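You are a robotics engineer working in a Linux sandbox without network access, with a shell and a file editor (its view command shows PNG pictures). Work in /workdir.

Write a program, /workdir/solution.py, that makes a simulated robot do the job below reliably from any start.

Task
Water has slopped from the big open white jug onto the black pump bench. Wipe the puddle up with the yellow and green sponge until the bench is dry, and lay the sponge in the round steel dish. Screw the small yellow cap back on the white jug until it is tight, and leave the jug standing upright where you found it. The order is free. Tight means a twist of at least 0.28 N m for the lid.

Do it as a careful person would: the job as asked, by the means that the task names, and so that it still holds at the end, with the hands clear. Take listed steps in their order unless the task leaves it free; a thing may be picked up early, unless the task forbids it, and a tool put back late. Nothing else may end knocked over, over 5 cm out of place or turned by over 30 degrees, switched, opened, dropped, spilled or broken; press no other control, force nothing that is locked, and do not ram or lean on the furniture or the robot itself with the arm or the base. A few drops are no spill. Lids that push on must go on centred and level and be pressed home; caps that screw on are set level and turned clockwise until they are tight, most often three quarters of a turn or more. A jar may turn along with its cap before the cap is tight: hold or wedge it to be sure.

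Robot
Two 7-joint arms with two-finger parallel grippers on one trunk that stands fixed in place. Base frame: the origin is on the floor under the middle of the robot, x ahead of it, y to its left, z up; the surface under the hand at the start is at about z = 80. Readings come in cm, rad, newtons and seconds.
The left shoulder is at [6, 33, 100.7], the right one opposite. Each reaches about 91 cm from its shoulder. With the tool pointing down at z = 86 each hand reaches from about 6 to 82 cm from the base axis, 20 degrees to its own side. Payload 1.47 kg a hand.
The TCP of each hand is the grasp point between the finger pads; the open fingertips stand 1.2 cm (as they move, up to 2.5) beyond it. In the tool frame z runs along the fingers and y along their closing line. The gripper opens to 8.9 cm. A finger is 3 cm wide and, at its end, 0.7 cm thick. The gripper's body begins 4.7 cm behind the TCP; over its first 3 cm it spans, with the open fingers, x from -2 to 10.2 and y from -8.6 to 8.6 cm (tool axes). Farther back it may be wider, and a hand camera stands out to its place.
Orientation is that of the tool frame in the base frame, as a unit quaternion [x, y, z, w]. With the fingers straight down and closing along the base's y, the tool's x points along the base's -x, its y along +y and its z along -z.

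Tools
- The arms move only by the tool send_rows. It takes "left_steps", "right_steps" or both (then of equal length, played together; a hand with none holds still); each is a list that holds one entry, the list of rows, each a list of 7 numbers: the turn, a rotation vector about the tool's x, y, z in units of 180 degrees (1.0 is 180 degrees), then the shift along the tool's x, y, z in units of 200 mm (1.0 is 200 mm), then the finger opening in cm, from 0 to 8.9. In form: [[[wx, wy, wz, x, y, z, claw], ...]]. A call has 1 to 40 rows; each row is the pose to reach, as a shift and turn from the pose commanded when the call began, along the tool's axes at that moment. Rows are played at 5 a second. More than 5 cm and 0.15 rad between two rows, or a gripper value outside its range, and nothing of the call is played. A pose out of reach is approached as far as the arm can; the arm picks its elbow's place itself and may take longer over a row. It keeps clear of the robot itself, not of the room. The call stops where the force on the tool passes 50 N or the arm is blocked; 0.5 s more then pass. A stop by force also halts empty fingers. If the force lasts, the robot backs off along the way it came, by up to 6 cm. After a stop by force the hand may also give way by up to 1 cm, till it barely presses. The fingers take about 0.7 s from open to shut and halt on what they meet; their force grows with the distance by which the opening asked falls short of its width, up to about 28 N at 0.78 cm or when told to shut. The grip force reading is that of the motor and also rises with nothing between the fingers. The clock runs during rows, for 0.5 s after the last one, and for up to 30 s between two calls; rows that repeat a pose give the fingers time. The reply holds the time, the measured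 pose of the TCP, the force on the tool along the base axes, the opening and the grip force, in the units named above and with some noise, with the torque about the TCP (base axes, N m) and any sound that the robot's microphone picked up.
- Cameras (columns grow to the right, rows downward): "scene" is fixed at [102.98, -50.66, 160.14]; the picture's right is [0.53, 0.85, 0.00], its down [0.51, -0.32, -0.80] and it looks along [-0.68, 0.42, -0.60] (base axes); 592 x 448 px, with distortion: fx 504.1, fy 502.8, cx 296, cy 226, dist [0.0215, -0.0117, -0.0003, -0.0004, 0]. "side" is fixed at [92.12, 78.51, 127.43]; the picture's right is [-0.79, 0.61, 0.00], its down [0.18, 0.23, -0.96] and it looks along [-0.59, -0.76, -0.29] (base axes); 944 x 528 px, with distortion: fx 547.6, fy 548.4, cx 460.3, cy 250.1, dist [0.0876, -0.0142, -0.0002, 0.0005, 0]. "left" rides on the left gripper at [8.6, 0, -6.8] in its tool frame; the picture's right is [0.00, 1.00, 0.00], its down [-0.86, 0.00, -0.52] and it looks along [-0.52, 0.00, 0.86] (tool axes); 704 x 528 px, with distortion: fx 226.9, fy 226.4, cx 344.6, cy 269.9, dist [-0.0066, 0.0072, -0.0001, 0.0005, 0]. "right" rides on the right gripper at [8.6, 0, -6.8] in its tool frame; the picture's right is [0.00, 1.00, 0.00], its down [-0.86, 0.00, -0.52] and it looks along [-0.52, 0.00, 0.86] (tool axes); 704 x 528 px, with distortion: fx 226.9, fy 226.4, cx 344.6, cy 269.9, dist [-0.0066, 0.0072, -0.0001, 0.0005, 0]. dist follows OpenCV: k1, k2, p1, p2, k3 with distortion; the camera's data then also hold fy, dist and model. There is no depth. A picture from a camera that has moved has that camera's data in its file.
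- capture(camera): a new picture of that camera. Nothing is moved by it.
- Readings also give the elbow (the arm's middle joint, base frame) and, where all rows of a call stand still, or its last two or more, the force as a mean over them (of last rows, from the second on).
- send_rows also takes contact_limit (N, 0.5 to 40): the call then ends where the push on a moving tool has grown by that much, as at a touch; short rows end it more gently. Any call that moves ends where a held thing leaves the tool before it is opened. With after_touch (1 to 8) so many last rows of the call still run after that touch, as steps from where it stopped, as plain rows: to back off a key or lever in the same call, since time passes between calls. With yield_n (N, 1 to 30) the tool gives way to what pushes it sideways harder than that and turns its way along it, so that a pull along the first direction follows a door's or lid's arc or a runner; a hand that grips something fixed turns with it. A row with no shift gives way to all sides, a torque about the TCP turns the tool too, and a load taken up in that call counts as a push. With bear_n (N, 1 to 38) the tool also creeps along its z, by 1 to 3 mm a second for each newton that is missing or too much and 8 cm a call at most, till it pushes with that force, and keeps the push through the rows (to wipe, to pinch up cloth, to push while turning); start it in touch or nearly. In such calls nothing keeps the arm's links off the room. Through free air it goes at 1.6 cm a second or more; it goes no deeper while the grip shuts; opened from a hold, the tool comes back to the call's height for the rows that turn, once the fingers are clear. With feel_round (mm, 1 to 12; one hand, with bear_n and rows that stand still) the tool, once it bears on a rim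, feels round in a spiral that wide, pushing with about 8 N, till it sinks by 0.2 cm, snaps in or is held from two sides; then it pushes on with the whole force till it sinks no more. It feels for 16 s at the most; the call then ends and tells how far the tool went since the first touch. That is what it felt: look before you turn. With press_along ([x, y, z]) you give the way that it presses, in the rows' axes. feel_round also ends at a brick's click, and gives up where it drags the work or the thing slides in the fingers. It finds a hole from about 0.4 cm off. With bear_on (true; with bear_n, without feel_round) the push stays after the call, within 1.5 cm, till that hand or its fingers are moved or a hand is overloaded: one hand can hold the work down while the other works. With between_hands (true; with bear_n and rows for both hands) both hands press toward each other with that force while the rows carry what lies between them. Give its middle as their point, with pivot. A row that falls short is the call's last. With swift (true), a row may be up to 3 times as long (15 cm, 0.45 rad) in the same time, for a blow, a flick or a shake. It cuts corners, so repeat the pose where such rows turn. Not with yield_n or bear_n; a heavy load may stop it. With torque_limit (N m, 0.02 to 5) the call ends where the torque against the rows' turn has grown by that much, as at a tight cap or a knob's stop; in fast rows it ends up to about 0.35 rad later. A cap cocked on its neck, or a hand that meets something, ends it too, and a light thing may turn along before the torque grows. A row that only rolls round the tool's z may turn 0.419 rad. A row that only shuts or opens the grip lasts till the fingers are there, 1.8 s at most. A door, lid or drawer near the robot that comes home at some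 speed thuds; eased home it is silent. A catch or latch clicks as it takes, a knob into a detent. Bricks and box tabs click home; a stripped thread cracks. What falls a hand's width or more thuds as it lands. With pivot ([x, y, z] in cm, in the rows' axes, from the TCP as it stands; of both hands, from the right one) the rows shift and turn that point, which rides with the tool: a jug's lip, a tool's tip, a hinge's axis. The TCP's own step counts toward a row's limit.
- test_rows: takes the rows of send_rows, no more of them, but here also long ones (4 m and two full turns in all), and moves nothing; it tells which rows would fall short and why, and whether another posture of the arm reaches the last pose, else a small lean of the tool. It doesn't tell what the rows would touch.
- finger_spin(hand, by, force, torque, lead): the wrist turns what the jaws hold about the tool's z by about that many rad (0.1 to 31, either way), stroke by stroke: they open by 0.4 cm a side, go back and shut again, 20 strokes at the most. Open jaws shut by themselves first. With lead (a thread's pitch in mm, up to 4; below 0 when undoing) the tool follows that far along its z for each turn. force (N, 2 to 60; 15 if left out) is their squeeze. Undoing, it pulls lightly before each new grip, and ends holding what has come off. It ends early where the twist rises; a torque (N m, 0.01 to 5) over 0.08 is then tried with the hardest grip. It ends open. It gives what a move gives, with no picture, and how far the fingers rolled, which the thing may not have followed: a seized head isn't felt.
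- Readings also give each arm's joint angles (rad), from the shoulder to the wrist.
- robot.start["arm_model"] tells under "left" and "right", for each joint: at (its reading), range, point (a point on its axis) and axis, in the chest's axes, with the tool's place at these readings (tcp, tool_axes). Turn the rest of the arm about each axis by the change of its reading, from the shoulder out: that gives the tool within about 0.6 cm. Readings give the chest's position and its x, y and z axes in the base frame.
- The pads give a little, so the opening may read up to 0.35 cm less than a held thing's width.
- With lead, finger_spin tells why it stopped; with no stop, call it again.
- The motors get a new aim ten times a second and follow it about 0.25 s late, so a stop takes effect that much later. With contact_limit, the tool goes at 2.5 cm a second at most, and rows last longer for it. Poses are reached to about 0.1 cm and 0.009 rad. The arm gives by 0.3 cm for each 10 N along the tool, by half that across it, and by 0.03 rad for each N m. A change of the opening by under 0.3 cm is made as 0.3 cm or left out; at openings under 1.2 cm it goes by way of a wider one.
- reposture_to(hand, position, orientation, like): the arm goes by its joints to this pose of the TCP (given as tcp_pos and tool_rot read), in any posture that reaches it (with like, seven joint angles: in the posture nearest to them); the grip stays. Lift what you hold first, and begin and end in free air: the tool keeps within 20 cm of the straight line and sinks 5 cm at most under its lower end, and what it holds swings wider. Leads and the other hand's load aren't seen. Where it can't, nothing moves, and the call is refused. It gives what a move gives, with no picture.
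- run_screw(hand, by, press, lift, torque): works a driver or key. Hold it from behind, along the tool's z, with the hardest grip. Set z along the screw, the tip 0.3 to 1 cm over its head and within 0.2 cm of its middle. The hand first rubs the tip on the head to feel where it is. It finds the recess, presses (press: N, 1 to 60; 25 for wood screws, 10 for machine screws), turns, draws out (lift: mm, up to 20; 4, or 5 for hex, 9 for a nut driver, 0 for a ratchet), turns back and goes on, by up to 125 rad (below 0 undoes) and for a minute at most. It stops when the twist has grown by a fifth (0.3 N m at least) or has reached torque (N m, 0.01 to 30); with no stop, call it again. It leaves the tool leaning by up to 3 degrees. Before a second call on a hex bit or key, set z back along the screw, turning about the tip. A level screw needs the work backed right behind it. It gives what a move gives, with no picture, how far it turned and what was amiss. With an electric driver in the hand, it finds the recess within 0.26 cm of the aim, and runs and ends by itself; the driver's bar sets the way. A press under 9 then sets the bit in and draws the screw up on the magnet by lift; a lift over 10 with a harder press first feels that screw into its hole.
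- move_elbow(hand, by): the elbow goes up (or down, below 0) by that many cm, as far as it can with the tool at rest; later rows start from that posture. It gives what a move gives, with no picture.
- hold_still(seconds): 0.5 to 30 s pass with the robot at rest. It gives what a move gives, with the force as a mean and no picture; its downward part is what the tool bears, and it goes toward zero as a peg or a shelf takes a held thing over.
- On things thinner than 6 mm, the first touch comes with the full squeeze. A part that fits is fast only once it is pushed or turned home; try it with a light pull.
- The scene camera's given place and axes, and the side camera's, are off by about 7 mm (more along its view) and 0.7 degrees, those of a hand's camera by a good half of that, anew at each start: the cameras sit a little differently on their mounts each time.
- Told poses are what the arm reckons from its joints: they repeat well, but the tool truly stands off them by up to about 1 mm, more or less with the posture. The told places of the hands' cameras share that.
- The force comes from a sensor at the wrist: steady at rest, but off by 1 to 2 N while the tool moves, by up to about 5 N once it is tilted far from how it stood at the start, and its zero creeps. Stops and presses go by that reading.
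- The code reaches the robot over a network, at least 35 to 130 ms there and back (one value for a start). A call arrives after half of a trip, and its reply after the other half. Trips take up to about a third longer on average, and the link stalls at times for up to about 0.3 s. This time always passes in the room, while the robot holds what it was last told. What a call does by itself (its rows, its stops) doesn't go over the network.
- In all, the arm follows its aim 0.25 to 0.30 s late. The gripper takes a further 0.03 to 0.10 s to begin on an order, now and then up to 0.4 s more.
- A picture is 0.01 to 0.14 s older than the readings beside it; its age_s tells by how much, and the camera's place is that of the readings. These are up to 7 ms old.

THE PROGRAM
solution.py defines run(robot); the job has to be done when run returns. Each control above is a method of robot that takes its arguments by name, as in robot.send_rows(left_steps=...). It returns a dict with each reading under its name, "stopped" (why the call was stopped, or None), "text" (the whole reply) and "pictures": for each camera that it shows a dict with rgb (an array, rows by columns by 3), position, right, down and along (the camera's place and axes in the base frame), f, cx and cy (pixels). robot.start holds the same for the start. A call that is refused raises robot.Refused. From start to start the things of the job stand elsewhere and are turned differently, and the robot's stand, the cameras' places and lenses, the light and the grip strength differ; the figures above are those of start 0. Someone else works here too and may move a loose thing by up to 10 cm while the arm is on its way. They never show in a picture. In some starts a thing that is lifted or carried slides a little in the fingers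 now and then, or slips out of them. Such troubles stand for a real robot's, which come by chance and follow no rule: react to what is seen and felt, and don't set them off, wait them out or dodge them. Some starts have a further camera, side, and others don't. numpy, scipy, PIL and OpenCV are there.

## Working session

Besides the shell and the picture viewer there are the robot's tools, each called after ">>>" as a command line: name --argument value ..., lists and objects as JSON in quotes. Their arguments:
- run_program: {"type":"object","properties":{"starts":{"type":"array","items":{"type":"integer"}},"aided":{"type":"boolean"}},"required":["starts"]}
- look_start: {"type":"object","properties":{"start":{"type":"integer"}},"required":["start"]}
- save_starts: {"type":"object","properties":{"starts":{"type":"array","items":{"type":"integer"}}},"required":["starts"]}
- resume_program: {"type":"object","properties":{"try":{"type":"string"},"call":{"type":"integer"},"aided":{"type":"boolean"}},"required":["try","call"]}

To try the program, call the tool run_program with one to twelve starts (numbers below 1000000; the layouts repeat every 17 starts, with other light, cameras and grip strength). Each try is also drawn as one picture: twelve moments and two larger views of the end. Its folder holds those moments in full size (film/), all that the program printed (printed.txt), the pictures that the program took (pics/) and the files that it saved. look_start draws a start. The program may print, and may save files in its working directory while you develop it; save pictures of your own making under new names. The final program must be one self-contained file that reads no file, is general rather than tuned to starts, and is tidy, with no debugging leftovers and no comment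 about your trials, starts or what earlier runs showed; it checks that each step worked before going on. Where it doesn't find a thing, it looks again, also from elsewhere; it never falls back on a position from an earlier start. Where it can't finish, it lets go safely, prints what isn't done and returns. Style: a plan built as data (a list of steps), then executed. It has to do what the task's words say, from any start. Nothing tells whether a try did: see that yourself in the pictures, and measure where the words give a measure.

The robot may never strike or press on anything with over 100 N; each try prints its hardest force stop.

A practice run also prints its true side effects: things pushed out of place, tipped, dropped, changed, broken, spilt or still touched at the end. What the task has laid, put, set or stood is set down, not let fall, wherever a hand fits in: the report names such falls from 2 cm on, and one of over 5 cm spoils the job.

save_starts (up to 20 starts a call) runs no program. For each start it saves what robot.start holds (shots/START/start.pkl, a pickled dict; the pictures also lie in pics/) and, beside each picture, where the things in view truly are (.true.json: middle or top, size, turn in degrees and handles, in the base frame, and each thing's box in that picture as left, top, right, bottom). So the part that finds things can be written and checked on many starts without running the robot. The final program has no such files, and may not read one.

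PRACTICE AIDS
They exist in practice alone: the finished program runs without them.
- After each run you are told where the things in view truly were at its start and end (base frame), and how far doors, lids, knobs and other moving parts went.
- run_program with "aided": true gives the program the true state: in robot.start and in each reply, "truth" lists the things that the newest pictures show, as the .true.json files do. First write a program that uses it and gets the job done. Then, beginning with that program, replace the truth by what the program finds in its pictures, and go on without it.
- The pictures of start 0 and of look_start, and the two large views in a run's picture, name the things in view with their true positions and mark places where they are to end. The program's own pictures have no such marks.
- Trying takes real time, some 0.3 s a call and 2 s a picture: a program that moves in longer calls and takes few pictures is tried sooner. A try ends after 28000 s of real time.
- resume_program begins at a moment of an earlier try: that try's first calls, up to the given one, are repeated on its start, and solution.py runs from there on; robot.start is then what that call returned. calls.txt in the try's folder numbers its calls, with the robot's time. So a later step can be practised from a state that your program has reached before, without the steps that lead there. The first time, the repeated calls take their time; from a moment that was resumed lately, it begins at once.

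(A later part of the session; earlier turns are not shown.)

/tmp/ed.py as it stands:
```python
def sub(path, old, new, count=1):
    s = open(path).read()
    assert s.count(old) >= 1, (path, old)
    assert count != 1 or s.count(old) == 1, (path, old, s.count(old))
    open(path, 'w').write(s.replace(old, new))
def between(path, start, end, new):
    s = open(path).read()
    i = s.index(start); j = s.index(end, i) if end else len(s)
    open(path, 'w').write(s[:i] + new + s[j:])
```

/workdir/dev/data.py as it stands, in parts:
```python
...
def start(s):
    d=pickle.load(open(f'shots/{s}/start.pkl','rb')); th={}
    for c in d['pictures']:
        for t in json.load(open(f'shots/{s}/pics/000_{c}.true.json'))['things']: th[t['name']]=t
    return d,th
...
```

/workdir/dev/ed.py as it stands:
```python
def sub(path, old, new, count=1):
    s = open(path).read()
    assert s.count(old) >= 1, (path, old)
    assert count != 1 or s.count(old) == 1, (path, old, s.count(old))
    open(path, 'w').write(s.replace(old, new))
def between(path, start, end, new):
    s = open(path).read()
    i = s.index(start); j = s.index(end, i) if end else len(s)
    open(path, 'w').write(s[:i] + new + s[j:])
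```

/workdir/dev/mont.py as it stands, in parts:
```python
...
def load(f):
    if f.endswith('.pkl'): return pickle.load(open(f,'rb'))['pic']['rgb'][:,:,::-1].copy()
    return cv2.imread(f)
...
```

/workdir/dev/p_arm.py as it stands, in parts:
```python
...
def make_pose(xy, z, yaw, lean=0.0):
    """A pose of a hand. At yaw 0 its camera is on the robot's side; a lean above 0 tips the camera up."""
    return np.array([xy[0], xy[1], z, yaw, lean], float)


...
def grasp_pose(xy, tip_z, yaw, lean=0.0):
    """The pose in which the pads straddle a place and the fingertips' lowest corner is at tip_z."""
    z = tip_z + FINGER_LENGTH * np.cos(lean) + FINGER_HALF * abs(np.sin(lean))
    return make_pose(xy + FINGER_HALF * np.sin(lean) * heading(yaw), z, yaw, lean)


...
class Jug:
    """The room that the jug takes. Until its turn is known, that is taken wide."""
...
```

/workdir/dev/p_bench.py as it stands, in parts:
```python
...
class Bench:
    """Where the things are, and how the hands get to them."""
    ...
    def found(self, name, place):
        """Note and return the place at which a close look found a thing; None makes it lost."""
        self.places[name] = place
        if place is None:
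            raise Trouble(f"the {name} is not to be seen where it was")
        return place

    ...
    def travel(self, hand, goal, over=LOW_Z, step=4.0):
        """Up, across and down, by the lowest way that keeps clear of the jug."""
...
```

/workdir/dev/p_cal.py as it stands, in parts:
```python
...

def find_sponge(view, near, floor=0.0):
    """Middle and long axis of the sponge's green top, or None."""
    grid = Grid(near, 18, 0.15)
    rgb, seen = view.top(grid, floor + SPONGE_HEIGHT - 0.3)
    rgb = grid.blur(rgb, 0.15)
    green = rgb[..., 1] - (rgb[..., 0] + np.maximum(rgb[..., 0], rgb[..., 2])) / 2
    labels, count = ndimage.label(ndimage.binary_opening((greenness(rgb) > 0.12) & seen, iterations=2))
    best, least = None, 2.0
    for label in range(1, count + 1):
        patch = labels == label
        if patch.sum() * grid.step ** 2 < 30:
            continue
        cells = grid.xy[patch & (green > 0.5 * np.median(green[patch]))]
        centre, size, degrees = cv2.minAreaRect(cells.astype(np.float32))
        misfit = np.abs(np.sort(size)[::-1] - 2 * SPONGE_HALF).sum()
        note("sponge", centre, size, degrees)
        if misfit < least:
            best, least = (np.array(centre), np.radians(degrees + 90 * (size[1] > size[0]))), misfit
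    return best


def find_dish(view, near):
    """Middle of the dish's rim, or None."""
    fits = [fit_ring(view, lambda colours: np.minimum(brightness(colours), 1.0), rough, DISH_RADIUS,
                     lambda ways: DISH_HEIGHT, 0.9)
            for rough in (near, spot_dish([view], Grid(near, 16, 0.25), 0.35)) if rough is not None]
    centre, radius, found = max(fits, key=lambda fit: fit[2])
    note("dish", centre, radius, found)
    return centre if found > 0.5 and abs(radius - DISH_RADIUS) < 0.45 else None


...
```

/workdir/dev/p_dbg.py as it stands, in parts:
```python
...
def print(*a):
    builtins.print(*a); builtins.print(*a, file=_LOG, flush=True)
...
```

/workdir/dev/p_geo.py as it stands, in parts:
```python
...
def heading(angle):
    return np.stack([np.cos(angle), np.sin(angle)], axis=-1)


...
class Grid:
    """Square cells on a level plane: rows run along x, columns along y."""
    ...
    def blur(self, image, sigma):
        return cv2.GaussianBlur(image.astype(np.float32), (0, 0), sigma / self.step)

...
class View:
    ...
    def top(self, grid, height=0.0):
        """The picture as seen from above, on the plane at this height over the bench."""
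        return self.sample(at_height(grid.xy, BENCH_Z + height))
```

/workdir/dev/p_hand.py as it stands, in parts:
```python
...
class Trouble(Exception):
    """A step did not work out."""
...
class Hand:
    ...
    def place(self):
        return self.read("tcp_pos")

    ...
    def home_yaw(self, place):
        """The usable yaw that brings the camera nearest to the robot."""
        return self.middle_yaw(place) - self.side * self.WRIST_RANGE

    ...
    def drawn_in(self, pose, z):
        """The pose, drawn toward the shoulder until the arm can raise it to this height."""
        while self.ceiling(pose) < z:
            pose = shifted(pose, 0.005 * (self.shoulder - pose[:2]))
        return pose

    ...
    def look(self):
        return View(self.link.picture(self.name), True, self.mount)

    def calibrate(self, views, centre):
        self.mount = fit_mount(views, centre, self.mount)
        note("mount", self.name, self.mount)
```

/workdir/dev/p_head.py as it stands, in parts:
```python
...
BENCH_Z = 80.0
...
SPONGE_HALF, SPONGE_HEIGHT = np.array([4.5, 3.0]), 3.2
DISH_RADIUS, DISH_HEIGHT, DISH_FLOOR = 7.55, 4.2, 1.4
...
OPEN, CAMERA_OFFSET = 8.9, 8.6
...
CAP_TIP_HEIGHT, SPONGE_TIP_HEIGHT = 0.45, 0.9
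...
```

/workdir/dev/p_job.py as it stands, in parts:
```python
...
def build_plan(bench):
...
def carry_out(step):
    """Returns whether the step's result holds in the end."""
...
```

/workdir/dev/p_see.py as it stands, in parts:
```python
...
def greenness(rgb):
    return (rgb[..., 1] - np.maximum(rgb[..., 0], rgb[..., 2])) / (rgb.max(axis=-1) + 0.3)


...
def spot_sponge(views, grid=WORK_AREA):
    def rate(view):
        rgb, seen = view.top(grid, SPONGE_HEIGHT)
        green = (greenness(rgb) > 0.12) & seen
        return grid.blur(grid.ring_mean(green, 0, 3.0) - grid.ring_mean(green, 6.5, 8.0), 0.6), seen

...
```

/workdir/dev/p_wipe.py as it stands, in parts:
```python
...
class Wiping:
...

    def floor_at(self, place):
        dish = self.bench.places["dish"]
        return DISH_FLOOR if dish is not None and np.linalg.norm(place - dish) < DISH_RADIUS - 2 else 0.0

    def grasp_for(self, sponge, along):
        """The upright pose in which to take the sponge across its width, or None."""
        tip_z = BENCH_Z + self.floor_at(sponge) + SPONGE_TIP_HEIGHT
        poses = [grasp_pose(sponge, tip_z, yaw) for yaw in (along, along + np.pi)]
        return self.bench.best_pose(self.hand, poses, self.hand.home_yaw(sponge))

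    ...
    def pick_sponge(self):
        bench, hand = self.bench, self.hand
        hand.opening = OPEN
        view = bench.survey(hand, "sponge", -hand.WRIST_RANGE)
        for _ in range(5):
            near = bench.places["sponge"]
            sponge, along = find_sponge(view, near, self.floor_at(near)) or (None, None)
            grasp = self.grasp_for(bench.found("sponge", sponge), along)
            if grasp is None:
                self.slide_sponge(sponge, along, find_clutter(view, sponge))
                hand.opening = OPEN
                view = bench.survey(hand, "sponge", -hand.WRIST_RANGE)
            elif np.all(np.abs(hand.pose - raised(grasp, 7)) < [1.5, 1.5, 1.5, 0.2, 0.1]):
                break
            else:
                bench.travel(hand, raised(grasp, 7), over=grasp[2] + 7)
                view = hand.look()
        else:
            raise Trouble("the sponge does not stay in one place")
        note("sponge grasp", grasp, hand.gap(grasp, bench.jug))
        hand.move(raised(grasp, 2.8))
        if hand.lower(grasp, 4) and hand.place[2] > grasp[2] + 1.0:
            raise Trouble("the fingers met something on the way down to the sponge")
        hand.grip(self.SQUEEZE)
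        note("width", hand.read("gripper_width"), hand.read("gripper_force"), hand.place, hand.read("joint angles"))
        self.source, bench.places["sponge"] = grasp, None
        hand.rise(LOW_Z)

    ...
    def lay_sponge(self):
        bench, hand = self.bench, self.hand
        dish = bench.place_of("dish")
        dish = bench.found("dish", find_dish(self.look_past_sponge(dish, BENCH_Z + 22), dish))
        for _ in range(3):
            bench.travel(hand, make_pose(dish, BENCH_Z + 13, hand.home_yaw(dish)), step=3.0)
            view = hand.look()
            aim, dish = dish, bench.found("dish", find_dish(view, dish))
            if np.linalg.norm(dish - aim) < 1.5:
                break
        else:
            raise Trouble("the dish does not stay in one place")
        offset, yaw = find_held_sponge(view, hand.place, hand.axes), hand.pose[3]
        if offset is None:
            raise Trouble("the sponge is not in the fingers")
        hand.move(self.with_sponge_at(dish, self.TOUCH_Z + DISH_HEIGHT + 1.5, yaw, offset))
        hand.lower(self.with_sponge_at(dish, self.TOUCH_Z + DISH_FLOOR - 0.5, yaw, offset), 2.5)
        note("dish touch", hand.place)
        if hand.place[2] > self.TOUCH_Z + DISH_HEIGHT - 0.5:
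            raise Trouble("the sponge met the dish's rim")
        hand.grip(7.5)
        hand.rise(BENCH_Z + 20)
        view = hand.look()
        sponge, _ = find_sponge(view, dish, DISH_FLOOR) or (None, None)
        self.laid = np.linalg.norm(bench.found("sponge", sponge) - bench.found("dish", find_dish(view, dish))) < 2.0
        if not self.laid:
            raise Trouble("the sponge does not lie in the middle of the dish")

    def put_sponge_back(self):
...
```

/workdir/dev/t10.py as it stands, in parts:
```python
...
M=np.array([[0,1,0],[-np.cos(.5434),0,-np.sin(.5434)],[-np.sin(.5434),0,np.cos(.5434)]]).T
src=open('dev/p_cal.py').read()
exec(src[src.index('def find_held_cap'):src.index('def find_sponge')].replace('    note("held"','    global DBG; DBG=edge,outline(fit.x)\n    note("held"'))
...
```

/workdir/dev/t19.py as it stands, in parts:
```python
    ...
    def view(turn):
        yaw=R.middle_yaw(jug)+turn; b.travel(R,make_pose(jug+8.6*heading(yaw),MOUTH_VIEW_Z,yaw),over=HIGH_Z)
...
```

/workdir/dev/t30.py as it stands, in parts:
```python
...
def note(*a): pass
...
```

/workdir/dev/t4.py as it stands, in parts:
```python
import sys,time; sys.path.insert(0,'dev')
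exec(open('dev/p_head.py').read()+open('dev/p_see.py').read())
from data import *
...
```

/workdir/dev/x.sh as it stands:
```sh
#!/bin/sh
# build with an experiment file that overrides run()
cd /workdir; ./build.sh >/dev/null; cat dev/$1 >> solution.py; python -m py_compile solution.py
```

View /workdir/dev/v.png

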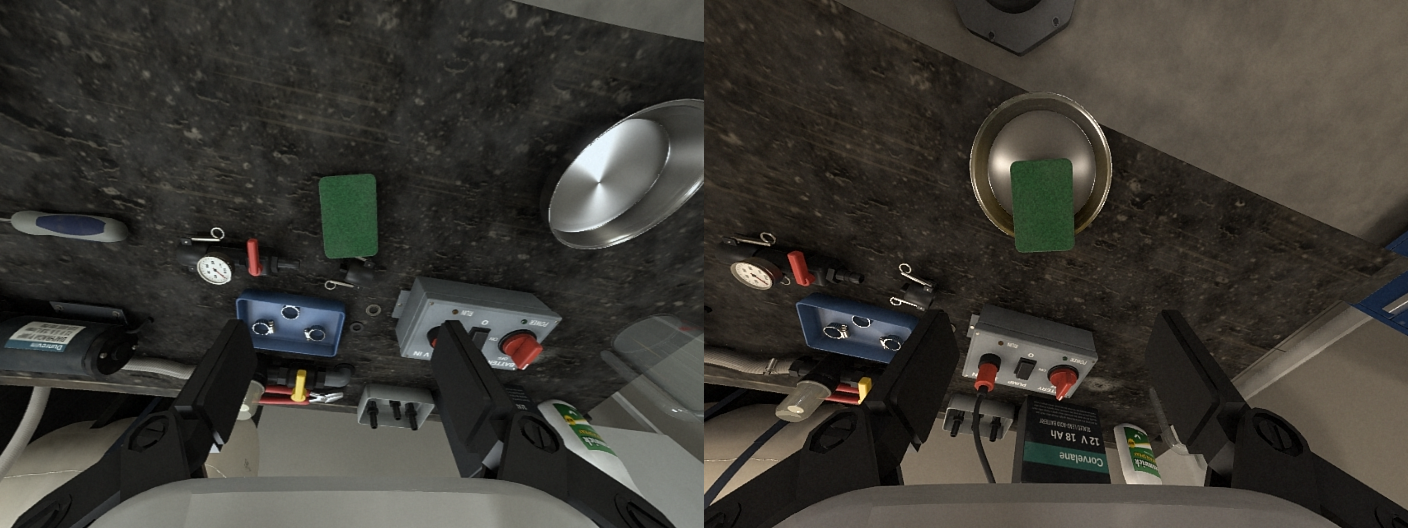

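```bash
cd /workdir && python - <<'E'
import sys; sys.path.insert(0,'dev')
from ed import *
between('dev/p_cal.py','def find_sponge(','def find_dish','''def find_sponge(view, near):
    """Middle and long axis of the sponge's green top and the height of what it lies on, or None.

    The height follows from how wide the sponge looks.
    """
    grid = Grid(near, 18, 0.15)
    rgb, seen = view.top(grid, PAD_HEIGHT)
    rgb = grid.blur(rgb, 0.15)
    green = rgb[..., 1] - (rgb[..., 0] + np.maximum(rgb[..., 0], rgb[..., 2])) / 2
    labels, count = ndimage.label(ndimage.binary_opening((greenness(rgb) > 0.12) & seen, iterations=2))
    best, least = None, 2.2
    for label in range(1, count + 1):
        patch = labels == label
        if patch.sum() * grid.step ** 2 < 30:
            continue
        cells = grid.xy[patch & (green > 0.5 * np.median(green[patch]))]
        centre, size, degrees = cv2.minAreaRect(cells.astype(np.float32))
        scale = PAD_SIZE[1] / min(size)
        floor, misfit = (1 - scale) * (view.place[2] - BENCH_Z - PAD_HEIGHT), abs(scale * max(size) - PAD_SIZE[0])
        note("sponge", centre, size, degrees, floor, misfit)
        if misfit < least and -2 < floor < 6:
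            if floor < 0.8:
                scale, floor = 1.0, 0.0
            centre = view.place[:2] + scale * (centre - view.place[:2])
            best, least = (centre, np.radians(degrees + 90 * (size[1] > size[0])), floor), misfit
    return best


''')
sub('dev/p_head.py','''DISH_RADIUS,''','''PAD_SIZE, PAD_HEIGHT = (9.58, 6.53), 2.9  # the sponge's green top as a camera sees it
DISH_RADIUS,''')
f='dev/p_wipe.py'
between(f,'    def floor_at','    def grasp_for','')
sub(f,'''    def grasp_for(self, sponge, along):''','''    def grasp_for(self, sponge, along, floor=0.0):''')
sub(f,'''        tip_z = BENCH_Z + self.floor_at(sponge) + SPONGE_TIP_HEIGHT
        poses = [grasp_pose(sponge, tip_z, yaw) for yaw in (along, along + np.pi)]
''','''        poses = [grasp_pose(sponge, BENCH_Z + floor + SPONGE_TIP_HEIGHT, yaw) for yaw in (along, along + np.pi)]
''')
sub(f,'''            near = bench.places["sponge"]
            sponge, along = find_sponge(view, near, self.floor_at(near)) or (None, None)
            grasp = self.grasp_for(bench.found("sponge", sponge), along)
''','''            sponge, along, floor = find_sponge(view, bench.places["sponge"]) or (None, None, None)
            grasp = self.grasp_for(bench.found("sponge", sponge), along, floor)
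''')
sub(f,'''        sponge, _ = find_sponge(view, dish, DISH_FLOOR) or (None, None)
        self.laid = np.linalg.norm(bench.found("sponge", sponge) - bench.found("dish", find_dish(view, dish))) < 2.0
        if not self.laid:
            raise Trouble("the sponge does not lie in the middle of the dish")
''','''        sponge, _, floor = find_sponge(view, dish) or (None, None, None)
        off_centre = np.linalg.norm(bench.found("sponge", sponge) - bench.found("dish", find_dish(view, dish)))
        self.laid = off_centre < 2.0 and floor < DISH_FLOOR + 1.2
        if not self.laid:
            raise Trouble("the sponge does not lie flat in the middle of the dish")
''')
E
cat dev/ds.py | head -40; grep -n "SPONGE_HALF" dev/p_*.py | grep -v old; cat runs/020_start38/calls.txt | sed -n '90,104p'; grep -n "DROPPED at left" -B3 runs/020_start{38,43}/log.txt | cut -c1-150
```

```text
import re
def tool_of(p):
    Rc=np.array([p['right'],p['down'],p['along']]).T
    a=np.radians(31); C=np.array([[0,1,0],[-np.cos(a),0,-np.sin(a)],[-np.sin(a),0,np.cos(a)]]).T
    A=Rc@C.T; return np.array(p['position'])-A@[8.6,0,-6.8],A
def nums(s): return [float(x) for x in re.findall(r'-?\d+\.?\d*',s)]
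def walk(run,cam):
    """yields (file, log line, following line, mount, lean)"""
    F=sorted(glob.glob(f'{run}/pics/*_{cam}.png'))[1:]; L=open(f'{run}/log.txt').read().splitlines()+['']; k=0; m=np.zeros(6); lean=0
    for i,l in enumerate(L):
        if l.startswith('mount '+cam): m=np.array(nums(l))
        if l.startswith('cap grasp'): lean=nums(l)[4]
        if f'pic {cam}' in l:
            if k>=len(F): return
            yield F[k],l,L[i+1],m,lean; k+=1
dev/p_cal.py:172:    return ends[-1] - SPONGE_HALF[0] if len(ends) > 40 else None
dev/p_head.py:23:SPONGE_HALF, SPONGE_HEIGHT = np.array([4.5, 3.0]), 3.2
dev/p_wipe.py:55:        clutter = clutter[box_distance(clutter, sponge, along, SPONGE_HALF) > 1.8]
dev/p_wipe.py:60:            swept = box_distance(clutter, sponge + np.linspace(0.3, 1, 4)[:, None, None] * shift, along, SPONGE_HALF)
90 156.2 s capture
91 158.4 s send_rows
92 161.9 s send_rows
93 162.0 s capture
94 163.4 s send_rows
95 167.8 s send_rows
96 167.9 s capture
97 169.9 s send_rows
98 170.0 s capture
99 172.0 s send_rows
100 174.6 s send_rows
101 174.7 s capture
102 177.3 s send_rows
103 180.8 s send_rows
104 180.8 s capture
runs/020_start38/log.txt-83-  [78] pic left [65.94, 4.99, 95.7] INHAND [0.02, -0.11, 2.3] None
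runs/020_start38/log.txt-84-held sponge [-3.2  5. ]
runs/020_start38/log.txt-85-== lay the sponge in the dish 137.8
runs/020_start38/log.txt:86:DROPPED at left [64.25 19.62 97.9 ]
--
runs/020_start43/log.txt-89-  [84] pic left [51.41, 30.09, 101.9] INHAND [-0.08, -0.02, 2.2] None
runs/020_start43/log.txt-90-dish [45.036 27.676] 7.512 0.694
runs/020_start43/log.txt-91-  [85] t=145.4 None heard: thud
runs/020_start43/log.txt:92:DROPPED at left [45.04 27.62 93.05]
```

```bash
cd /workdir && python - <<'E'
import sys; sys.path.insert(0,'dev')
from ed import *
sub('dev/p_head.py','''PAD_SIZE, PAD_HEIGHT = (9.58, 6.53), 2.9  # the sponge's green top as a camera sees it
''','')
sub('dev/p_head.py','np.array([4.5, 3.0]), 3.2','np.array([4.7, 3.2]), 3.2')
f='dev/p_cal.py'
sub(f,'view.top(grid, PAD_HEIGHT)','view.top(grid, SPONGE_HEIGHT)')
sub(f,'''        scale = PAD_SIZE[1] / min(size)
        floor, misfit = (1 - scale) * (view.place[2] - BENCH_Z - PAD_HEIGHT), abs(scale * max(size) - PAD_SIZE[0])
''','''        scale = 2 * SPONGE_HALF[1] / min(size)
        floor = (1 - scale) * (view.place[2] - BENCH_Z - SPONGE_HEIGHT)
        misfit = abs(scale * max(size) - 2 * SPONGE_HALF[0])
''')
sub('dev/p_wipe.py','SPONGE_HALF) > 1.8]','SPONGE_HALF) > 1.6]')
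E
cat > dev/e11.py <<'E'

# experiment (resumed after a sponge drop): pick it up again and lay it in the dish
def run(robot):
    class R:
        Refused = robot.Refused
        def __getattr__(self, n): return getattr(robot, n)
    r = R()
    r.start = dict(robot.start)
    r.start["pictures"] = {c: robot.capture(camera=c)["pictures"][c] for c in ("left", "right", "scene")}
    if "arm_model" not in r.start:
        import pickle
        r.start["arm_model"] = pickle.load(open("/workdir/shots/0/start.pkl", "rb"))["arm_model"]
    bench = Bench(r)
    note(str(bench.places))
    plan = build_plan(bench)
    hand, near, views = bench.left, np.array([52.0, 5.0]), []
    hand.opening = OPEN
    for z, turn, aside in ((BENCH_Z + 30, 0.0, -6.0), (BENCH_Z + 18, 0.9, 2.0)):
        yaw = hand.home_yaw(near) + turn
        bench.travel(hand, hand.drawn_in(make_pose(near + aside * heading(yaw), z, yaw), z))
        views.append(hand.look())
    hand.calibrate(views, near)
    for step in plan[10:]:
        if not carry_out(step):
            note("FAILED", step.aim)
E
sh dev/x.sh e11.py; sed -n '80,92p' runs/020_start38/calls.txt;  sed -n '86,98p' runs/020_start43/calls.txt; ls shots/0
```

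```text
80 141.0 s send_rows
81 142.8 s send_rows
82 144.4 s send_rows
83 144.5 s capture
84 148.9 s send_rows
85 149.0 s capture
86 151.4 s send_rows
87 151.5 s capture
88 153.9 s send_rows
89 156.1 s send_rows
90 156.2 s capture
91 158.4 s send_rows
92 161.9 s send_rows
86 146.8 s send_rows
87 148.8 s send_rows
88 150.4 s send_rows
89 150.4 s capture
90 153.0 s send_rows
91 153.1 s capture
92 155.5 s send_rows
93 155.6 s capture
94 158.0 s send_rows
95 160.2 s send_rows
96 160.2 s capture
97 162.4 s send_rows
98 164.9 s send_rows
pics
start.pkl
```

>>> resume_program --try "020_start38" --call 84 --aided true

```text
start 38: the program ran to its end; ended at 182 s after 26 calls; force stops 0; side effects: none; picture: runs/021_start38/film.png
truly, at the start (base frame, cm): sponge middle [53.3, -14.2, 81.6]; steel parts dish middle [55.4, 41.7, 82.1], turned 131.0 degrees; water jug middle [51.7, -30.0, 93.4], turned -10.0 degrees
truly, at the end (base frame, cm): sponge middle [56.2, 42.2, 83.0]; steel parts dish middle [55.4, 41.7, 82.1], turned 131.0 degrees; water jug middle [51.7, -30.0, 93.4], turned -10.0 degrees; lid middle [51.7, -30.0, 106.1], turned -167.0 degrees
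truly, parts that move: gauge coupler first cam lever turns from 0 (shut) to 125 (open) degrees: 0 at the start, 0 to 0 on the way, 0 at the end; test valve lever turns from 0 (shut) to 90 (open) degrees: 0 at the start, 0 to 0 on the way, 0 at the end; gauge coupler second cam lever turns from 0 (shut) to 125 (open) degrees: 0 at the start, 0 to 0 on the way, 0 at the end; spare clamp screw turns from 0 (shut) to 720 (open) degrees: 0 at the start, 0 to 0 on the way, 0 at the end; spare clamp screw turns from 0 (shut) to 720 (open) degrees: 0 at the start, 0 to 0 on the way, 0 at the end; dust cap second cam lever turns from 0 (shut) to 125 (open) degrees: -0 at the start, -0 to -0 on the way, 0 at the end; dust cap first cam lever turns from 0 (shut) to 125 (open) degrees: -0 at the start, -0 to -0 on the way, -0 at the end; spare clamp screw turns from 0 (shut) to 720 (open) degrees: 0 at the start, 0 to 0 on the way, 0 at the end
```

>>> resume_program --try "020_start43" --call 90 --aided true

```text
start 43: the program ran to its end; ended at 198 s after 34 calls; force stops 0; side effects: sponge was dropped, not set down; sponge was let fall 12 cm into its place; picture: runs/022_start43/film.png
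truly, at the start (base frame, cm): sponge middle [58.4, -7.1, 81.6]; steel parts dish middle [45.1, 27.5, 82.1], turned 104.0 degrees; water jug middle [49.0, -49.6, 93.4], turned -152.0 degrees; test valve lever middle [66.6, 1.5, 84.5], turned to 0.0 degrees (shut 0.0, open 90.0)
truly, at the end (base frame, cm): sponge middle [45.9, 27.8, 83.0]; steel parts dish middle [45.1, 27.5, 82.1], turned 104.0 degrees; water jug middle [49.0, -49.6, 93.4], turned -152.0 degrees; lid middle [49.0, -49.6, 106.1], turned 170.0 degrees
truly, parts that move: test valve lever turns from 0 (shut) to 90 (open) degrees: 0 at the start, 0 to 0 on the way, 0 at the end; gauge coupler first cam lever turns from 0 (shut) to 125 (open) degrees: 0 at the start, 0 to 0 on the way, 0 at the end; gauge coupler second cam lever turns from 0 (shut) to 125 (open) degrees: 0 at the start, 0 to 0 on the way, 0 at the end; spare clamp screw turns from 0 (shut) to 720 (open) degrees: 0 at the start, 0 to 0 on the way, 0 at the end; dust cap second cam lever turns from 0 (shut) to 125 (open) degrees: -0 at the start, -0 to -0 on the way, -0 at the end; dust cap first cam lever turns from 0 (shut) to 125 (open) degrees: -0 at the start, -0 to -0 on the way, -0 at the end; pump rocker switch turns from -12 (shut) to 12 (open) degrees: -12 at the start, -12 to -12 on the way, -12 at the end; battery isolator knob turns from 0 (shut) to 90 (open) degrees: 0 at the start, 0 to 0 on the way, 0 at the end
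```

```bash
cd /workdir && cut -c1-200 runs/021_start38/log.txt; echo -----; cut -c1-200 runs/022_start43/log.txt; ls runs | tail -5
```

```text
{'jug': array([ 51.2, -30.4]), 'cap': array([ 31.6, -31.2]), 'sponge': array([64.4, 11.6]), 'puddle': array([78., 28.]), 'dish': array([56. , 41.2])}
  [2] pic left [46.05, 5.84, 109.88] ('sponge', [64.4, 12.7, 82.7], None, None) ('steel ', [55.4, 41.7, 82.1], 131.0, 0) ('water ', [51.7, -30.0, 93.4], -10.0, 0) ('lid', [51.7, -30.0, 106.1], -167.0,
  [4] pic left [53.48, 6.41, 98.1]
mount left [ 0.047 -0.064  0.045  0.005  0.002  0.001]
== pick up the sponge 154.9
  [6] pic left [64.35, 11.57, 103.88]
sponge [64.537 12.968] [10.321  6.949] 13.496 2.152 0.106
  [8] pic left [63.89, 12.76, 92.33]
sponge [65.082 12.963] [11.46   7.312] 14.036 1.964 0.63
sponge grasp [63.869 12.703 85.164  0.245  0.   ] 22.992
width 4.75 3.8 [63.91 12.7  85.22] [ 0.372  0.592 -0.042  1.559  0.024  0.984 -2.576]
  [13] pic left [63.87, 12.7, 91.92] INHAND [-0.61, -0.05, 3.03] None
held sponge [-6.2  5.2]
== lay the sponge in the dish 165.9
  [15] pic left [61.31, 45.66, 101.99] INHAND [-0.6, -0.06, 3.09] None
dish [55.295 41.898] 7.551 0.986
  [17] pic left [55.36, 41.89, 93.1] INHAND [-0.54, 0.01, 3.1] None
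dish [55.358 41.887] 7.561 0.694
held sponge [-6.2  5.2]
  [19] t=175.5 stopped in row 9 (left hand): the force on the tool changed by as much as was asked
dish touch [55.82 42.22 86.29]
  [22] pic left [55.81, 42.18, 100.05] ('sponge', [56.2, 42.2, 83.0], None, None)
sponge [56.527 42.604] [10.026  6.818] 35.538 1.437 0.012
dish [55.307 41.88 ] 7.554 0.986
== draw the left hand back 178.9
-----
{'jug': array([ 49.6, -49.6]), 'cap': None, 'sponge': array([48.4, 28. ]), 'puddle': array([ 36.8, -10. ]), 'dish': None}
  [2] pic left [46.16, 5.92, 109.92] ('sponge', [47.8, 28.8, 84.5], None, None) ('steel ', [45.1, 27.5, 82.1], 104.0, 0) ('water ', [49.0, -49.6, 93.4], -152.0, 0) ('lid', [49.0, -49.6, 106.1], 170.0,
  [4] pic left [53.42, 6.52, 97.99]
mount left [-0.014  0.417  0.846 -0.002 -0.003  0.001]
== pick up the sponge 158.9
  [6] pic left [48.27, 27.97, 103.82]
sponge [48.339 29.256] [10.892  7.535] 22.62 4.035 0.148
  [8] pic left [47.19, 28.62, 94.33]
sponge [49.235 29.592] [12.662  8.33 ] 22.166 4.026 0.328
sponge grasp [47.106 28.682 87.226  0.387  0.   ] 58.125
width 4.68 3.6 [47.12 28.67 87.31] [-0.087 -0.054  0.19   2.393  0.016  0.799 -2.662]
  [13] pic left [47.08, 28.71, 91.89] INHAND [-0.79, -0.0, 3.39] None
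held sponge [-6.2  5. ]
== lay the sponge in the dish 169.9
  [15] pic scene None ('sponge', [30.7, 38.4, 118.6], None, None)
  [17] pic left [38.03, 14.02, 124.03] INHAND [-0.79, -0.0, 3.43] None
  [20] pic right [37.96, -21.96, 123.98] ('sponge', [30.8, 38.5, 118.6], None, None)
looked for dish [45.2 27.2]
  [23] pic left [51.19, 30.76, 101.94] INHAND [-0.8, -0.07, 3.34] None
dish [45.057 27.685] 7.538 0.819
  [25] pic left [45.08, 27.67, 93.05] INHAND [-0.72, -0.05, 3.35] None
dish [45.075 27.672] 7.532 0.611
held sponge [-6.2  5.1]
  [27] t=191.2 stopped in row 8 (left hand): the force on the tool changed by as much as was asked
dish touch [45.48 27.74 86.53]
  [30] pic left [45.5, 27.67, 100.03] ('sponge', [45.9, 27.8, 83.0], None, None)
sponge [46.369 28.098] [10.029  6.835] 17.745 1.465 0.009
dish [45.085 27.657] 7.545 0.875
== draw the left hand back 195.1
020_start42
020_start43
020_start44
021_start38
022_start43
```

```bash
cd /workdir && python - <<'E'
import sys; sys.path.insert(0,'dev')
from ed import *
sub('dev/p_cal.py','''            if floor < 0.8:
                scale, floor = 1.0, 0.0
''','')
sub('dev/p_wipe.py','BENCH_Z + floor + SPONGE_TIP_HEIGHT','BENCH_Z + max(floor, SPONGE_TIP_HEIGHT)')
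E
cat > dev/e12.py <<'E'

# experiment: every thing is believed to be 10 cm from where it is; the jug once more after it has been measured
_rng = np.random.default_rng()
def run(robot):
    bench = Bench(robot)
    for name in ("cap", "sponge", "dish", "jug"):
        if bench.places[name] is not None:
            shift = 10 * heading(_rng.uniform(0, 7))
            bench.places[name] = bench.places[name] + shift
            note("OFFSET", name, shift)
    bench.jug = Jug(bench.places["jug"])
    plan = build_plan(bench)
    cap = plan[1].act.__self__
    undone = []
    for k, step in enumerate(plan):
        if k == 3 and cap.mouth is not None:
            shift = _rng.uniform(1, 10) * heading(_rng.uniform(0, 7))
            note("OFFSET mouth", shift)
            cap.mouth = bench.places["jug"] = bench.jug.centre = cap.mouth + shift
        if not carry_out(step):
            undone.append(step.aim)
    print("Not done", undone)
E
sh dev/x.sh e12.py
```

```text
(no output)
```

>>> run_program --starts '[45,46,47,48,49,50,51,52,55,32]' --aided true

```text
start 45: the program ran to its end; ended at 352 s after 191 calls; force stops 1, the hardest at 55 N; side effects: none; picture: runs/023_start45/film.png
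truly, at the start (base frame, cm): sponge middle [40.2, -22.9, 81.6]; steel parts dish middle [44.2, 19.2, 82.1], turned 72.0 degrees; water jug middle [47.4, -56.5, 93.4], turned 14.0 degrees
truly, at the end (base frame, cm): sponge middle [44.3, 19.2, 83.0]; steel parts dish middle [44.2, 19.2, 82.1], turned 73.0 degrees; water jug middle [47.7, -56.7, 93.4], turned 10.0 degrees
truly, parts that move: pump outlet clamp screw turns from 0 (shut) to 720 (open) degrees: 630 at the start, 630 to 630 on the way, 630 at the end; gauge needle turns from 0 (shut) to 270 (open) degrees: 0 at the start, 0 to 0 on the way, 0 at the end; gauge coupler first cam lever turns from 0 (shut) to 125 (open) degrees: 0 at the start, 0 to 0 on the way, 0 at the end; test valve lever turns from 0 (shut) to 90 (open) degrees: 0 at the start, 0 to 0 on the way, 0 at the end; gauge coupler second cam lever turns from 0 (shut) to 125 (open) degrees: 0 at the start, 0 to 0 on the way, 0 at the end; dust cap second cam lever turns from 0 (shut) to 125 (open) degrees: -0 at the start, -0 to -0 on the way, -0 at the end; dust cap first cam lever turns from 0 (shut) to 125 (open) degrees: -0 at the start, -0 to -0 on the way, -0 at the end; spare clamp screw turns from 0 (shut) to 720 (open) degrees: 0 at the start, 0 to 0 on the way, 0 at the end
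Trouble while trying to measure the jug: the jug is not to be seen where it was.
Trouble while trying to set the cap on the neck: the jug is not to be seen where it was.
Trouble while trying to set the cap on the neck: the cap did not go over the neck.
Trouble while trying to set the cap on the neck: the cap did not meet the neck.
Trouble while trying to set the cap on the neck: the right hand did not reach [ 48.  -56.1  97.9]: stopped in row 12 (right hand): the force on the tool passed its limit at 55 N (the readings are from after the stop); the commanded pose is now the measured one.
The fingers are empty: the cap does not sit well in the fingers.
Trouble while trying to set the cap on the neck: the cap is not on the neck.
Trouble while trying to pick up the cap: the cap is not to be seen where it was.
Trouble while trying to pick up the cap: the cap is not to be seen where it was.
Trouble while trying to pick up the cap: the cap is not to be seen where it was.
Trouble while trying to pick up the cap: the cap is not to be seen where it was.
Trouble while trying to pick up the cap: the cap is not to be seen where it was.
Trouble while trying to pick up the cap: the cap is not to be seen where it was.
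Trouble while trying to pick up the cap: the cap is not to be seen where it was.
Not done ['set the cap on the neck', 'screw the cap tight on the jug']

start 46: the program ran to its end; ended at 180 s after 106 calls; force stops 0; side effects: none; picture: runs/023_start46/film.png
truly, at the start (base frame, cm): sponge middle [39.2, -17.7, 81.6]; steel parts dish middle [42.9, 38.7, 82.1], turned -167.0 degrees; water jug middle [49.9, -42.7, 93.4], turned 104.0 degrees
truly, at the end (base frame, cm): sponge middle [43.2, 38.7, 83.0]; steel parts dish middle [42.9, 38.7, 82.1], turned -167.0 degrees; water jug middle [49.9, -42.7, 93.4], turned 104.0 degrees; lid middle [49.9, -42.7, 106.1], turned -31.0 degrees
truly, parts that move: pump outlet clamp screw turns from 0 (shut) to 720 (open) degrees: 630 at the start, 630 to 630 on the way, 630 at the end; gauge coupler first cam lever turns from 0 (shut) to 125 (open) degrees: 0 at the start, 0 to 0 on the way, 0 at the end; gauge coupler second cam lever turns from 0 (shut) to 125 (open) degrees: 0 at the start, 0 to 0 on the way, 0 at the end; test valve lever turns from 0 (shut) to 90 (open) degrees: 0 at the start, 0 to 0 on the way, 0 at the end; pump inlet clamp screw turns from 0 (shut) to 720 (open) degrees: 630 at the start, 630 to 630 on the way, 630 at the end; spare clamp screw turns from 0 (shut) to 720 (open) degrees: 0 at the start, 0 to 0 on the way, 0 at the end; dust cap second cam lever turns from 0 (shut) to 125 (open) degrees: -0 at the start, -0 to -0 on the way, -0 at the end; dust cap first cam lever turns from 0 (shut) to 125 (open) degrees: -0 at the start, -0 to -0 on the way, -0 at the end
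Trouble while trying to measure the jug: the jug is not to be seen where it was.
Not done []

start 47: the program ran to its end; ended at 165 s after 98 calls; force stops 0; side effects: none; picture: runs/023_start47/film.png
truly, at the start (base frame, cm): sponge middle [42.6, -7.2, 81.6]; steel parts dish middle [48.0, 26.1, 82.1], turned 61.0 degrees; water jug middle [44.7, -35.2, 93.4], turned -154.0 degrees
truly, at the end (base frame, cm): sponge middle [48.0, 26.3, 83.0]; steel parts dish middle [48.0, 26.1, 82.1], turned 61.0 degrees; water jug middle [44.7, -35.2, 93.4], turned -154.0 degrees; lid middle [44.7, -35.2, 106.1], turned 4.0 degrees
truly, parts that move: pump outlet clamp screw turns from 0 (shut) to 720 (open) degrees: 630 at the start, 630 to 630 on the way, 630 at the end; gauge coupler first cam lever turns from 0 (shut) to 125 (open) degrees: 0 at the start, 0 to 0 on the way, 0 at the end; gauge coupler second cam lever turns from 0 (shut) to 125 (open) degrees: 0 at the start, 0 to 0 on the way, 0 at the end; test valve lever turns from 0 (shut) to 90 (open) degrees: 0 at the start, 0 to 0 on the way, 0 at the end; spare clamp screw turns from 0 (shut) to 720 (open) degrees: 0 at the start, 0 to 0 on the way, 0 at the end; spare clamp screw turns from 0 (shut) to 720 (open) degrees: 0 at the start, 0 to 0 on the way, 0 at the end; strainer hose clamp screw turns from 0 (shut) to 720 (open) degrees: 630 at the start, 630 to 630 on the way, 630 at the end; gauge needle turns from 0 (shut) to 270 (open) degrees: 0 at the start, 0 to 0 on the way, 0 at the end
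Not done []

start 48: the program ran to its end; ended at 194 s after 113 calls; force stops 0; side effects: none; picture: runs/023_start48/film.png
truly, at the start (base frame, cm): sponge middle [44.5, -16.3, 81.6]; steel parts dish middle [51.1, 52.8, 82.1], turned 101.0 degrees; water jug middle [48.6, -43.4, 93.4], turned 39.0 degrees
truly, at the end (base frame, cm): sponge middle [51.3, 52.9, 83.0]; steel parts dish middle [51.1, 52.8, 82.1], turned 101.0 degrees; water jug middle [48.7, -43.4, 93.4], turned 39.0 degrees; lid middle [48.7, -43.4, 106.1], turned -46.0 degrees
truly, parts that move: pump outlet clamp screw turns from 0 (shut) to 720 (open) degrees: 630 at the start, 630 to 630 on the way, 630 at the end; gauge coupler first cam lever turns from 0 (shut) to 125 (open) degrees: 0 at the start, 0 to 0 on the way, 0 at the end; gauge coupler second cam lever turns from 0 (shut) to 125 (open) degrees: 0 at the start, 0 to 0 on the way, 0 at the end; test valve lever turns from 0 (shut) to 90 (open) degrees: 0 at the start, 0 to 0 on the way, 0 at the end; spare clamp screw turns from 0 (shut) to 720 (open) degrees: 0 at the start, 0 to 0 on the way, 0 at the end; dust cap first cam lever turns from 0 (shut) to 125 (open) degrees: -0 at the start, -0 to -0 on the way, -0 at the end; gauge needle turns from 0 (shut) to 270 (open) degrees: 0 at the start, 0 to 0 on the way, 0 at the end; spare clamp screw turns from 0 (shut) to 720 (open) degrees: 0 at the start, 0 to 0 on the way, 0 at the end
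Trouble while trying to set the cap on the neck: the jug is not to be seen where it was.
Not done []

start 49: the program ran to its end; ended at 187 s after 106 calls; force stops 0; side effects: none; picture: runs/023_start49/film.png
truly, at the start (base frame, cm): sponge middle [52.9, -6.3, 81.6]; steel parts dish middle [53.5, 42.2, 82.1], turned -83.0 degrees; water jug middle [41.4, -53.2, 93.4], turned -92.0 degrees
truly, at the end (base frame, cm): sponge middle [53.5, 42.3, 83.0]; steel parts dish middle [53.5, 42.2, 82.1], turned -83.0 degrees; water jug middle [41.4, -53.2, 93.4], turned -93.0 degrees; lid middle [41.4, -53.2, 106.1], turned -49.0 degrees
truly, parts that move: gauge coupler first cam lever turns from 0 (shut) to 125 (open) degrees: 0 at the start, 0 to 0 on the way, 0 at the end; gauge coupler second cam lever turns from 0 (shut) to 125 (open) degrees: 0 at the start, 0 to 0 on the way, 0 at the end; test valve lever turns from 0 (shut) to 90 (open) degrees: 0 at the start, 0 to 0 on the way, 0 at the end; spare clamp screw turns from 0 (shut) to 720 (open) degrees: 0 at the start, 0 to 0 on the way, 0 at the end; pump outlet clamp screw turns from 0 (shut) to 720 (open) degrees: 630 at the start, 630 to 630 on the way, 630 at the end; strainer hose clamp screw turns from 0 (shut) to 720 (open) degrees: 630 at the start, 630 to 630 on the way, 630 at the end; dust cap second cam lever turns from 0 (shut) to 125 (open) degrees: -0 at the start, -0 to -0 on the way, -0 at the end; dust cap first cam lever turns from 0 (shut) to 125 (open) degrees: -0 at the start, -0 to -0 on the way, -0 at the end
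Trouble while trying to set the cap on the neck: the jug is not to be seen where it was.
Not done []

start 50: the program ran to its end; ended at 191 s after 111 calls; force stops 0; side effects: none; picture: runs/023_start50/film.png
truly, at the start (base frame, cm): sponge middle [37.2, -14.1, 81.6]; steel parts dish middle [48.8, 21.5, 82.1], turned 117.0 degrees; water jug middle [41.6, -38.8, 93.4], turned 101.0 degrees; test valve lever middle [61.6, -3.5, 84.5], turned to 0.0 degrees (shut 0.0, open 90.0); gauge needle middle [63.3, -8.1, 85.5], turned to 0.0 degrees (shut 0.0, open 270.0); dust cap second cam lever middle [59.9, 9.8, 81.8], turned to -0.0 degrees (shut 0.0, open 125.0); battery plug middle [68.5, 23.8, 89.3], turned 90.0 degrees; dust cap middle [62.5, 10.1, 81.8], turned -10.0 degrees
truly, at the end (base frame, cm): sponge middle [48.8, 21.5, 83.0]; steel parts dish middle [48.8, 21.5, 82.1], turned 117.0 degrees; water jug middle [41.7, -38.7, 93.4], turned 100.0 degrees; lid middle [41.7, -38.7, 106.1], turned 18.0 degrees
truly, parts that move: test valve lever turns from 0 (shut) to 90 (open) degrees: 0 at the start, 0 to 0 on the way, 0 at the end; gauge needle turns from 0 (shut) to 270 (open) degrees: 0 at the start, 0 to 0 on the way, 0 at the end; dust cap second cam lever turns from 0 (shut) to 125 (open) degrees: -0 at the start, -0 to -0 on the way, -0 at the end; pump outlet clamp screw turns from 0 (shut) to 720 (open) degrees: 630 at the start, 630 to 630 on the way, 630 at the end; gauge coupler first cam lever turns from 0 (shut) to 125 (open) degrees: 0 at the start, 0 to 0 on the way, 0 at the end; gauge coupler second cam lever turns from 0 (shut) to 125 (open) degrees: 0 at the start, 0 to 0 on the way, 0 at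 the end; spare clamp screw turns from 0 (shut) to 720 (open) degrees: 0 at the start, 0 to 0 on the way, 0 at the end; spare clamp screw turns from 0 (shut) to 720 (open) degrees: 0 at the start, 0 to 0 on the way, 0 at the end
Trouble while trying to measure the jug: the jug is not to be seen where it was.
Not done []

start 51: the program ran to its end; ended at 232 s after 130 calls; force stops 0; side effects: none; picture: runs/023_start51/film.png
truly, at the start (base frame, cm): sponge middle [30.9, 7.8, 81.6]; steel parts dish middle [48.6, 39.5, 82.1], turned -147.0 degrees; water jug middle [49.3, -43.8, 93.4], turned 4.0 degrees
truly, at the end (base frame, cm): sponge middle [48.6, 39.7, 83.0]; steel parts dish middle [48.6, 39.5, 82.1], turned -147.0 degrees; water jug middle [49.4, -43.7, 93.4], turned 4.0 degrees; lid middle [49.4, -43.7, 106.1], turned -33.0 degrees
truly, parts that move: pump outlet clamp screw turns from 0 (shut) to 720 (open) degrees: 630 at the start, 630 to 630 on the way, 630 at the end; test valve lever turns from 0 (shut) to 90 (open) degrees: 0 at the start, 0 to 0 on the way, 0 at the end; gauge coupler first cam lever turns from 0 (shut) to 125 (open) degrees: 0 at the start, 0 to 0 on the way, 0 at the end; gauge coupler second cam lever turns from 0 (shut) to 125 (open) degrees: 0 at the start, 0 to 0 on the way, 0 at the end; pump inlet clamp screw turns from 0 (shut) to 720 (open) degrees: 630 at the start, 630 to 630 on the way, 630 at the end; spare clamp screw turns from 0 (shut) to 720 (open) degrees: 0 at the start, 0 to 0 on the way, 0 at the end; spare clamp screw turns from 0 (shut) to 720 (open) degrees: 0 at the start, 0 to 0 on the way, 0 at the end; dust cap second cam lever turns from 0 (shut) to 125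 (open) degrees: -0 at the start, -0 to -0 on the way, -0 at the end
Trouble while trying to measure the jug: the jug is not to be seen where it was.
Trouble while trying to set the cap on the neck: the jug is not to be seen where it was.
Trouble while trying to lay the sponge in the dish: the dish is not to be seen where it was.
Not done []

start 52: the program ran to its end; ended at 208 s after 117 calls; force stops 0; side effects: none; picture: runs/023_start52/film.png
truly, at the start (base frame, cm): sponge middle [42.3, -4.6, 81.6]; steel parts dish middle [54.4, 29.1, 82.1], turned 110.0 degrees; water jug middle [47.0, -31.3, 93.4], turned -166.0 degrees
truly, at the end (base frame, cm): sponge middle [54.7, 29.1, 83.0]; steel parts dish middle [54.4, 29.1, 82.1], turned 110.0 degrees; water jug middle [46.9, -31.3, 93.4], turned -166.0 degrees; lid middle [46.9, -31.3, 106.1], turned -20.0 degrees
truly, parts that move: pump outlet clamp screw turns from 0 (shut) to 720 (open) degrees: 630 at the start, 630 to 630 on the way, 630 at the end; gauge coupler first cam lever turns from 0 (shut) to 125 (open) degrees: 0 at the start, 0 to 0 on the way, 0 at the end; test valve lever turns from 0 (shut) to 90 (open) degrees: 0 at the start, 0 to 0 on the way, 0 at the end; gauge coupler second cam lever turns from 0 (shut) to 125 (open) degrees: 0 at the start, 0 to 0 on the way, 0 at the end; dust cap second cam lever turns from 0 (shut) to 125 (open) degrees: -0 at the start, -0 to -0 on the way, -0 at the end; gauge needle turns from 0 (shut) to 270 (open) degrees: 0 at the start, 0 to 0 on the way, 0 at the end; spare clamp screw turns from 0 (shut) to 720 (open) degrees: 0 at the start, 0 to 0 on the way, 0 at the end; dust cap first cam lever turns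 from 0 (shut) to 125 (open) degrees: -0 at the start, -0 to -0 on the way, -0 at the end
Trouble while trying to measure the jug: the jug is not to be seen where it was.
Trouble while trying to set the cap on the neck: the jug is not to be seen where it was.
Not done []

start 55: the program ran to its end; ended at 210 s after 126 calls; force stops 0; side effects: none; picture: runs/023_start55/film.png
truly, at the start (base frame, cm): sponge middle [53.3, -14.2, 81.6]; steel parts dish middle [55.4, 41.7, 82.1], turned 131.0 degrees; water jug middle [51.7, -30.0, 93.4], turned -10.0 degrees
truly, at the end (base frame, cm): sponge middle [55.4, 41.8, 83.0]; steel parts dish middle [55.4, 41.7, 82.1], turned 131.0 degrees; water jug middle [51.9, -30.0, 93.4], turned -9.0 degrees
truly, parts that move: pump outlet clamp screw turns from 0 (shut) to 720 (open) degrees: 630 at the start, 630 to 630 on the way, 630 at the end; gauge coupler first cam lever turns from 0 (shut) to 125 (open) degrees: 0 at the start, 0 to 0 on the way, 0 at the end; test valve lever turns from 0 (shut) to 90 (open) degrees: 0 at the start, 0 to 0 on the way, 0 at the end; gauge coupler second cam lever turns from 0 (shut) to 125 (open) degrees: 0 at the start, 0 to 0 on the way, 0 at the end; spare clamp screw turns from 0 (shut) to 720 (open) degrees: 0 at the start, 0 to 0 on the way, 0 at the end; dust cap second cam lever turns from 0 (shut) to 125 (open) degrees: -0 at the start, -0 to -0 on the way, -0 at the end; dust cap first cam lever turns from 0 (shut) to 125 (open) degrees: -0 at the start, -0 to -0 on the way, -0 at the end; gauge needle turns from 0 (shut) to 270 (open) degrees: 0 at the start, 0 to 0 on the way, 0 at the end
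Trouble while trying to measure the jug: the jug is not to be seen where it was.
Trouble while trying to pick up the cap: the cap is out of reach.
Trouble while trying to pick up the cap: the right hand did not reach [ 62.6 -18.9  89.7]: stopped in row 4 (right hand): the arm was blocked; the commanded pose is now the measured one.
Trouble while trying to pick up the cap: the right hand did not reach [ 62.5 -19.   89.7]: stopped in row 7 (right hand): the arm was blocked; the commanded pose is now the measured one.
Trouble while trying to pick up the cap: the right hand did not reach [ 62.5 -18.9  89.7]: stopped in row 4 (right hand): the arm was blocked (forearm on something outside); the commanded pose is now the measured one.
Could not back off: the right hand did not reach [ 62.5 -19.   99. ]: None.
Trouble while trying to pick up the cap: the hand met something on the way down to the cap.
Trouble while trying to pick up the cap: the hand met something on the way down to the cap.
Trouble while trying to pick up the cap: the hand met something on the way down to the cap.
Trouble while trying to pick up the cap: the hand met something on the way down to the cap.
Trouble while trying to pick up the sponge: the sponge is out of reach.
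Not done ['pick up the cap', 'hold the cap open side down', 'set the cap on the neck', 'screw the cap tight on the jug']

start 32: the program ran to its end; ended at 206 s after 117 calls; force stops 0; side effects: none; picture: runs/023_start32/film.png
truly, at the start (base frame, cm): sponge middle [52.9, -6.3, 81.6]; steel parts dish middle [53.5, 42.2, 82.1], turned -83.0 degrees; water jug middle [41.4, -53.2, 93.4], turned -92.0 degrees
truly, at the end (base frame, cm): sponge middle [53.6, 42.2, 83.0]; steel parts dish middle [53.5, 42.2, 82.1], turned -83.0 degrees; water jug middle [41.5, -53.2, 93.4], turned -93.0 degrees; lid middle [41.5, -53.2, 106.1], turned 27.0 degrees
truly, parts that move: pump outlet clamp screw turns from 0 (shut) to 720 (open) degrees: 630 at the start, 630 to 630 on the way, 630 at the end; gauge coupler first cam lever turns from 0 (shut) to 125 (open) degrees: 0 at the start, 0 to 0 on the way, 0 at the end; test valve lever turns from 0 (shut) to 90 (open) degrees: 0 at the start, 0 to 0 on the way, 0 at the end; gauge coupler second cam lever turns from 0 (shut) to 125 (open) degrees: 0 at the start, 0 to 0 on the way, 0 at the end; dust cap second cam lever turns from 0 (shut) to 125 (open) degrees: -0 at the start, -0 to -0 on the way, -0 at the end; dust cap first cam lever turns from 0 (shut) to 125 (open) degrees: -0 at the start, -0 to -0 on the way, -0 at the end; spare clamp screw turns from 0 (shut) to 720 (open) degrees: 0 at the start, 0 to 0 on the way, 0 at the end; gauge needle turns from 0 (shut) to 270 (open) degrees: 0 at the start, 0 to 0 on the way, 0 at the end
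Trouble while trying to measure the jug: the jug is not to be seen where it was.
Trouble while trying to pick up the cap: the cap is not to be seen where it was.
Not done []
```

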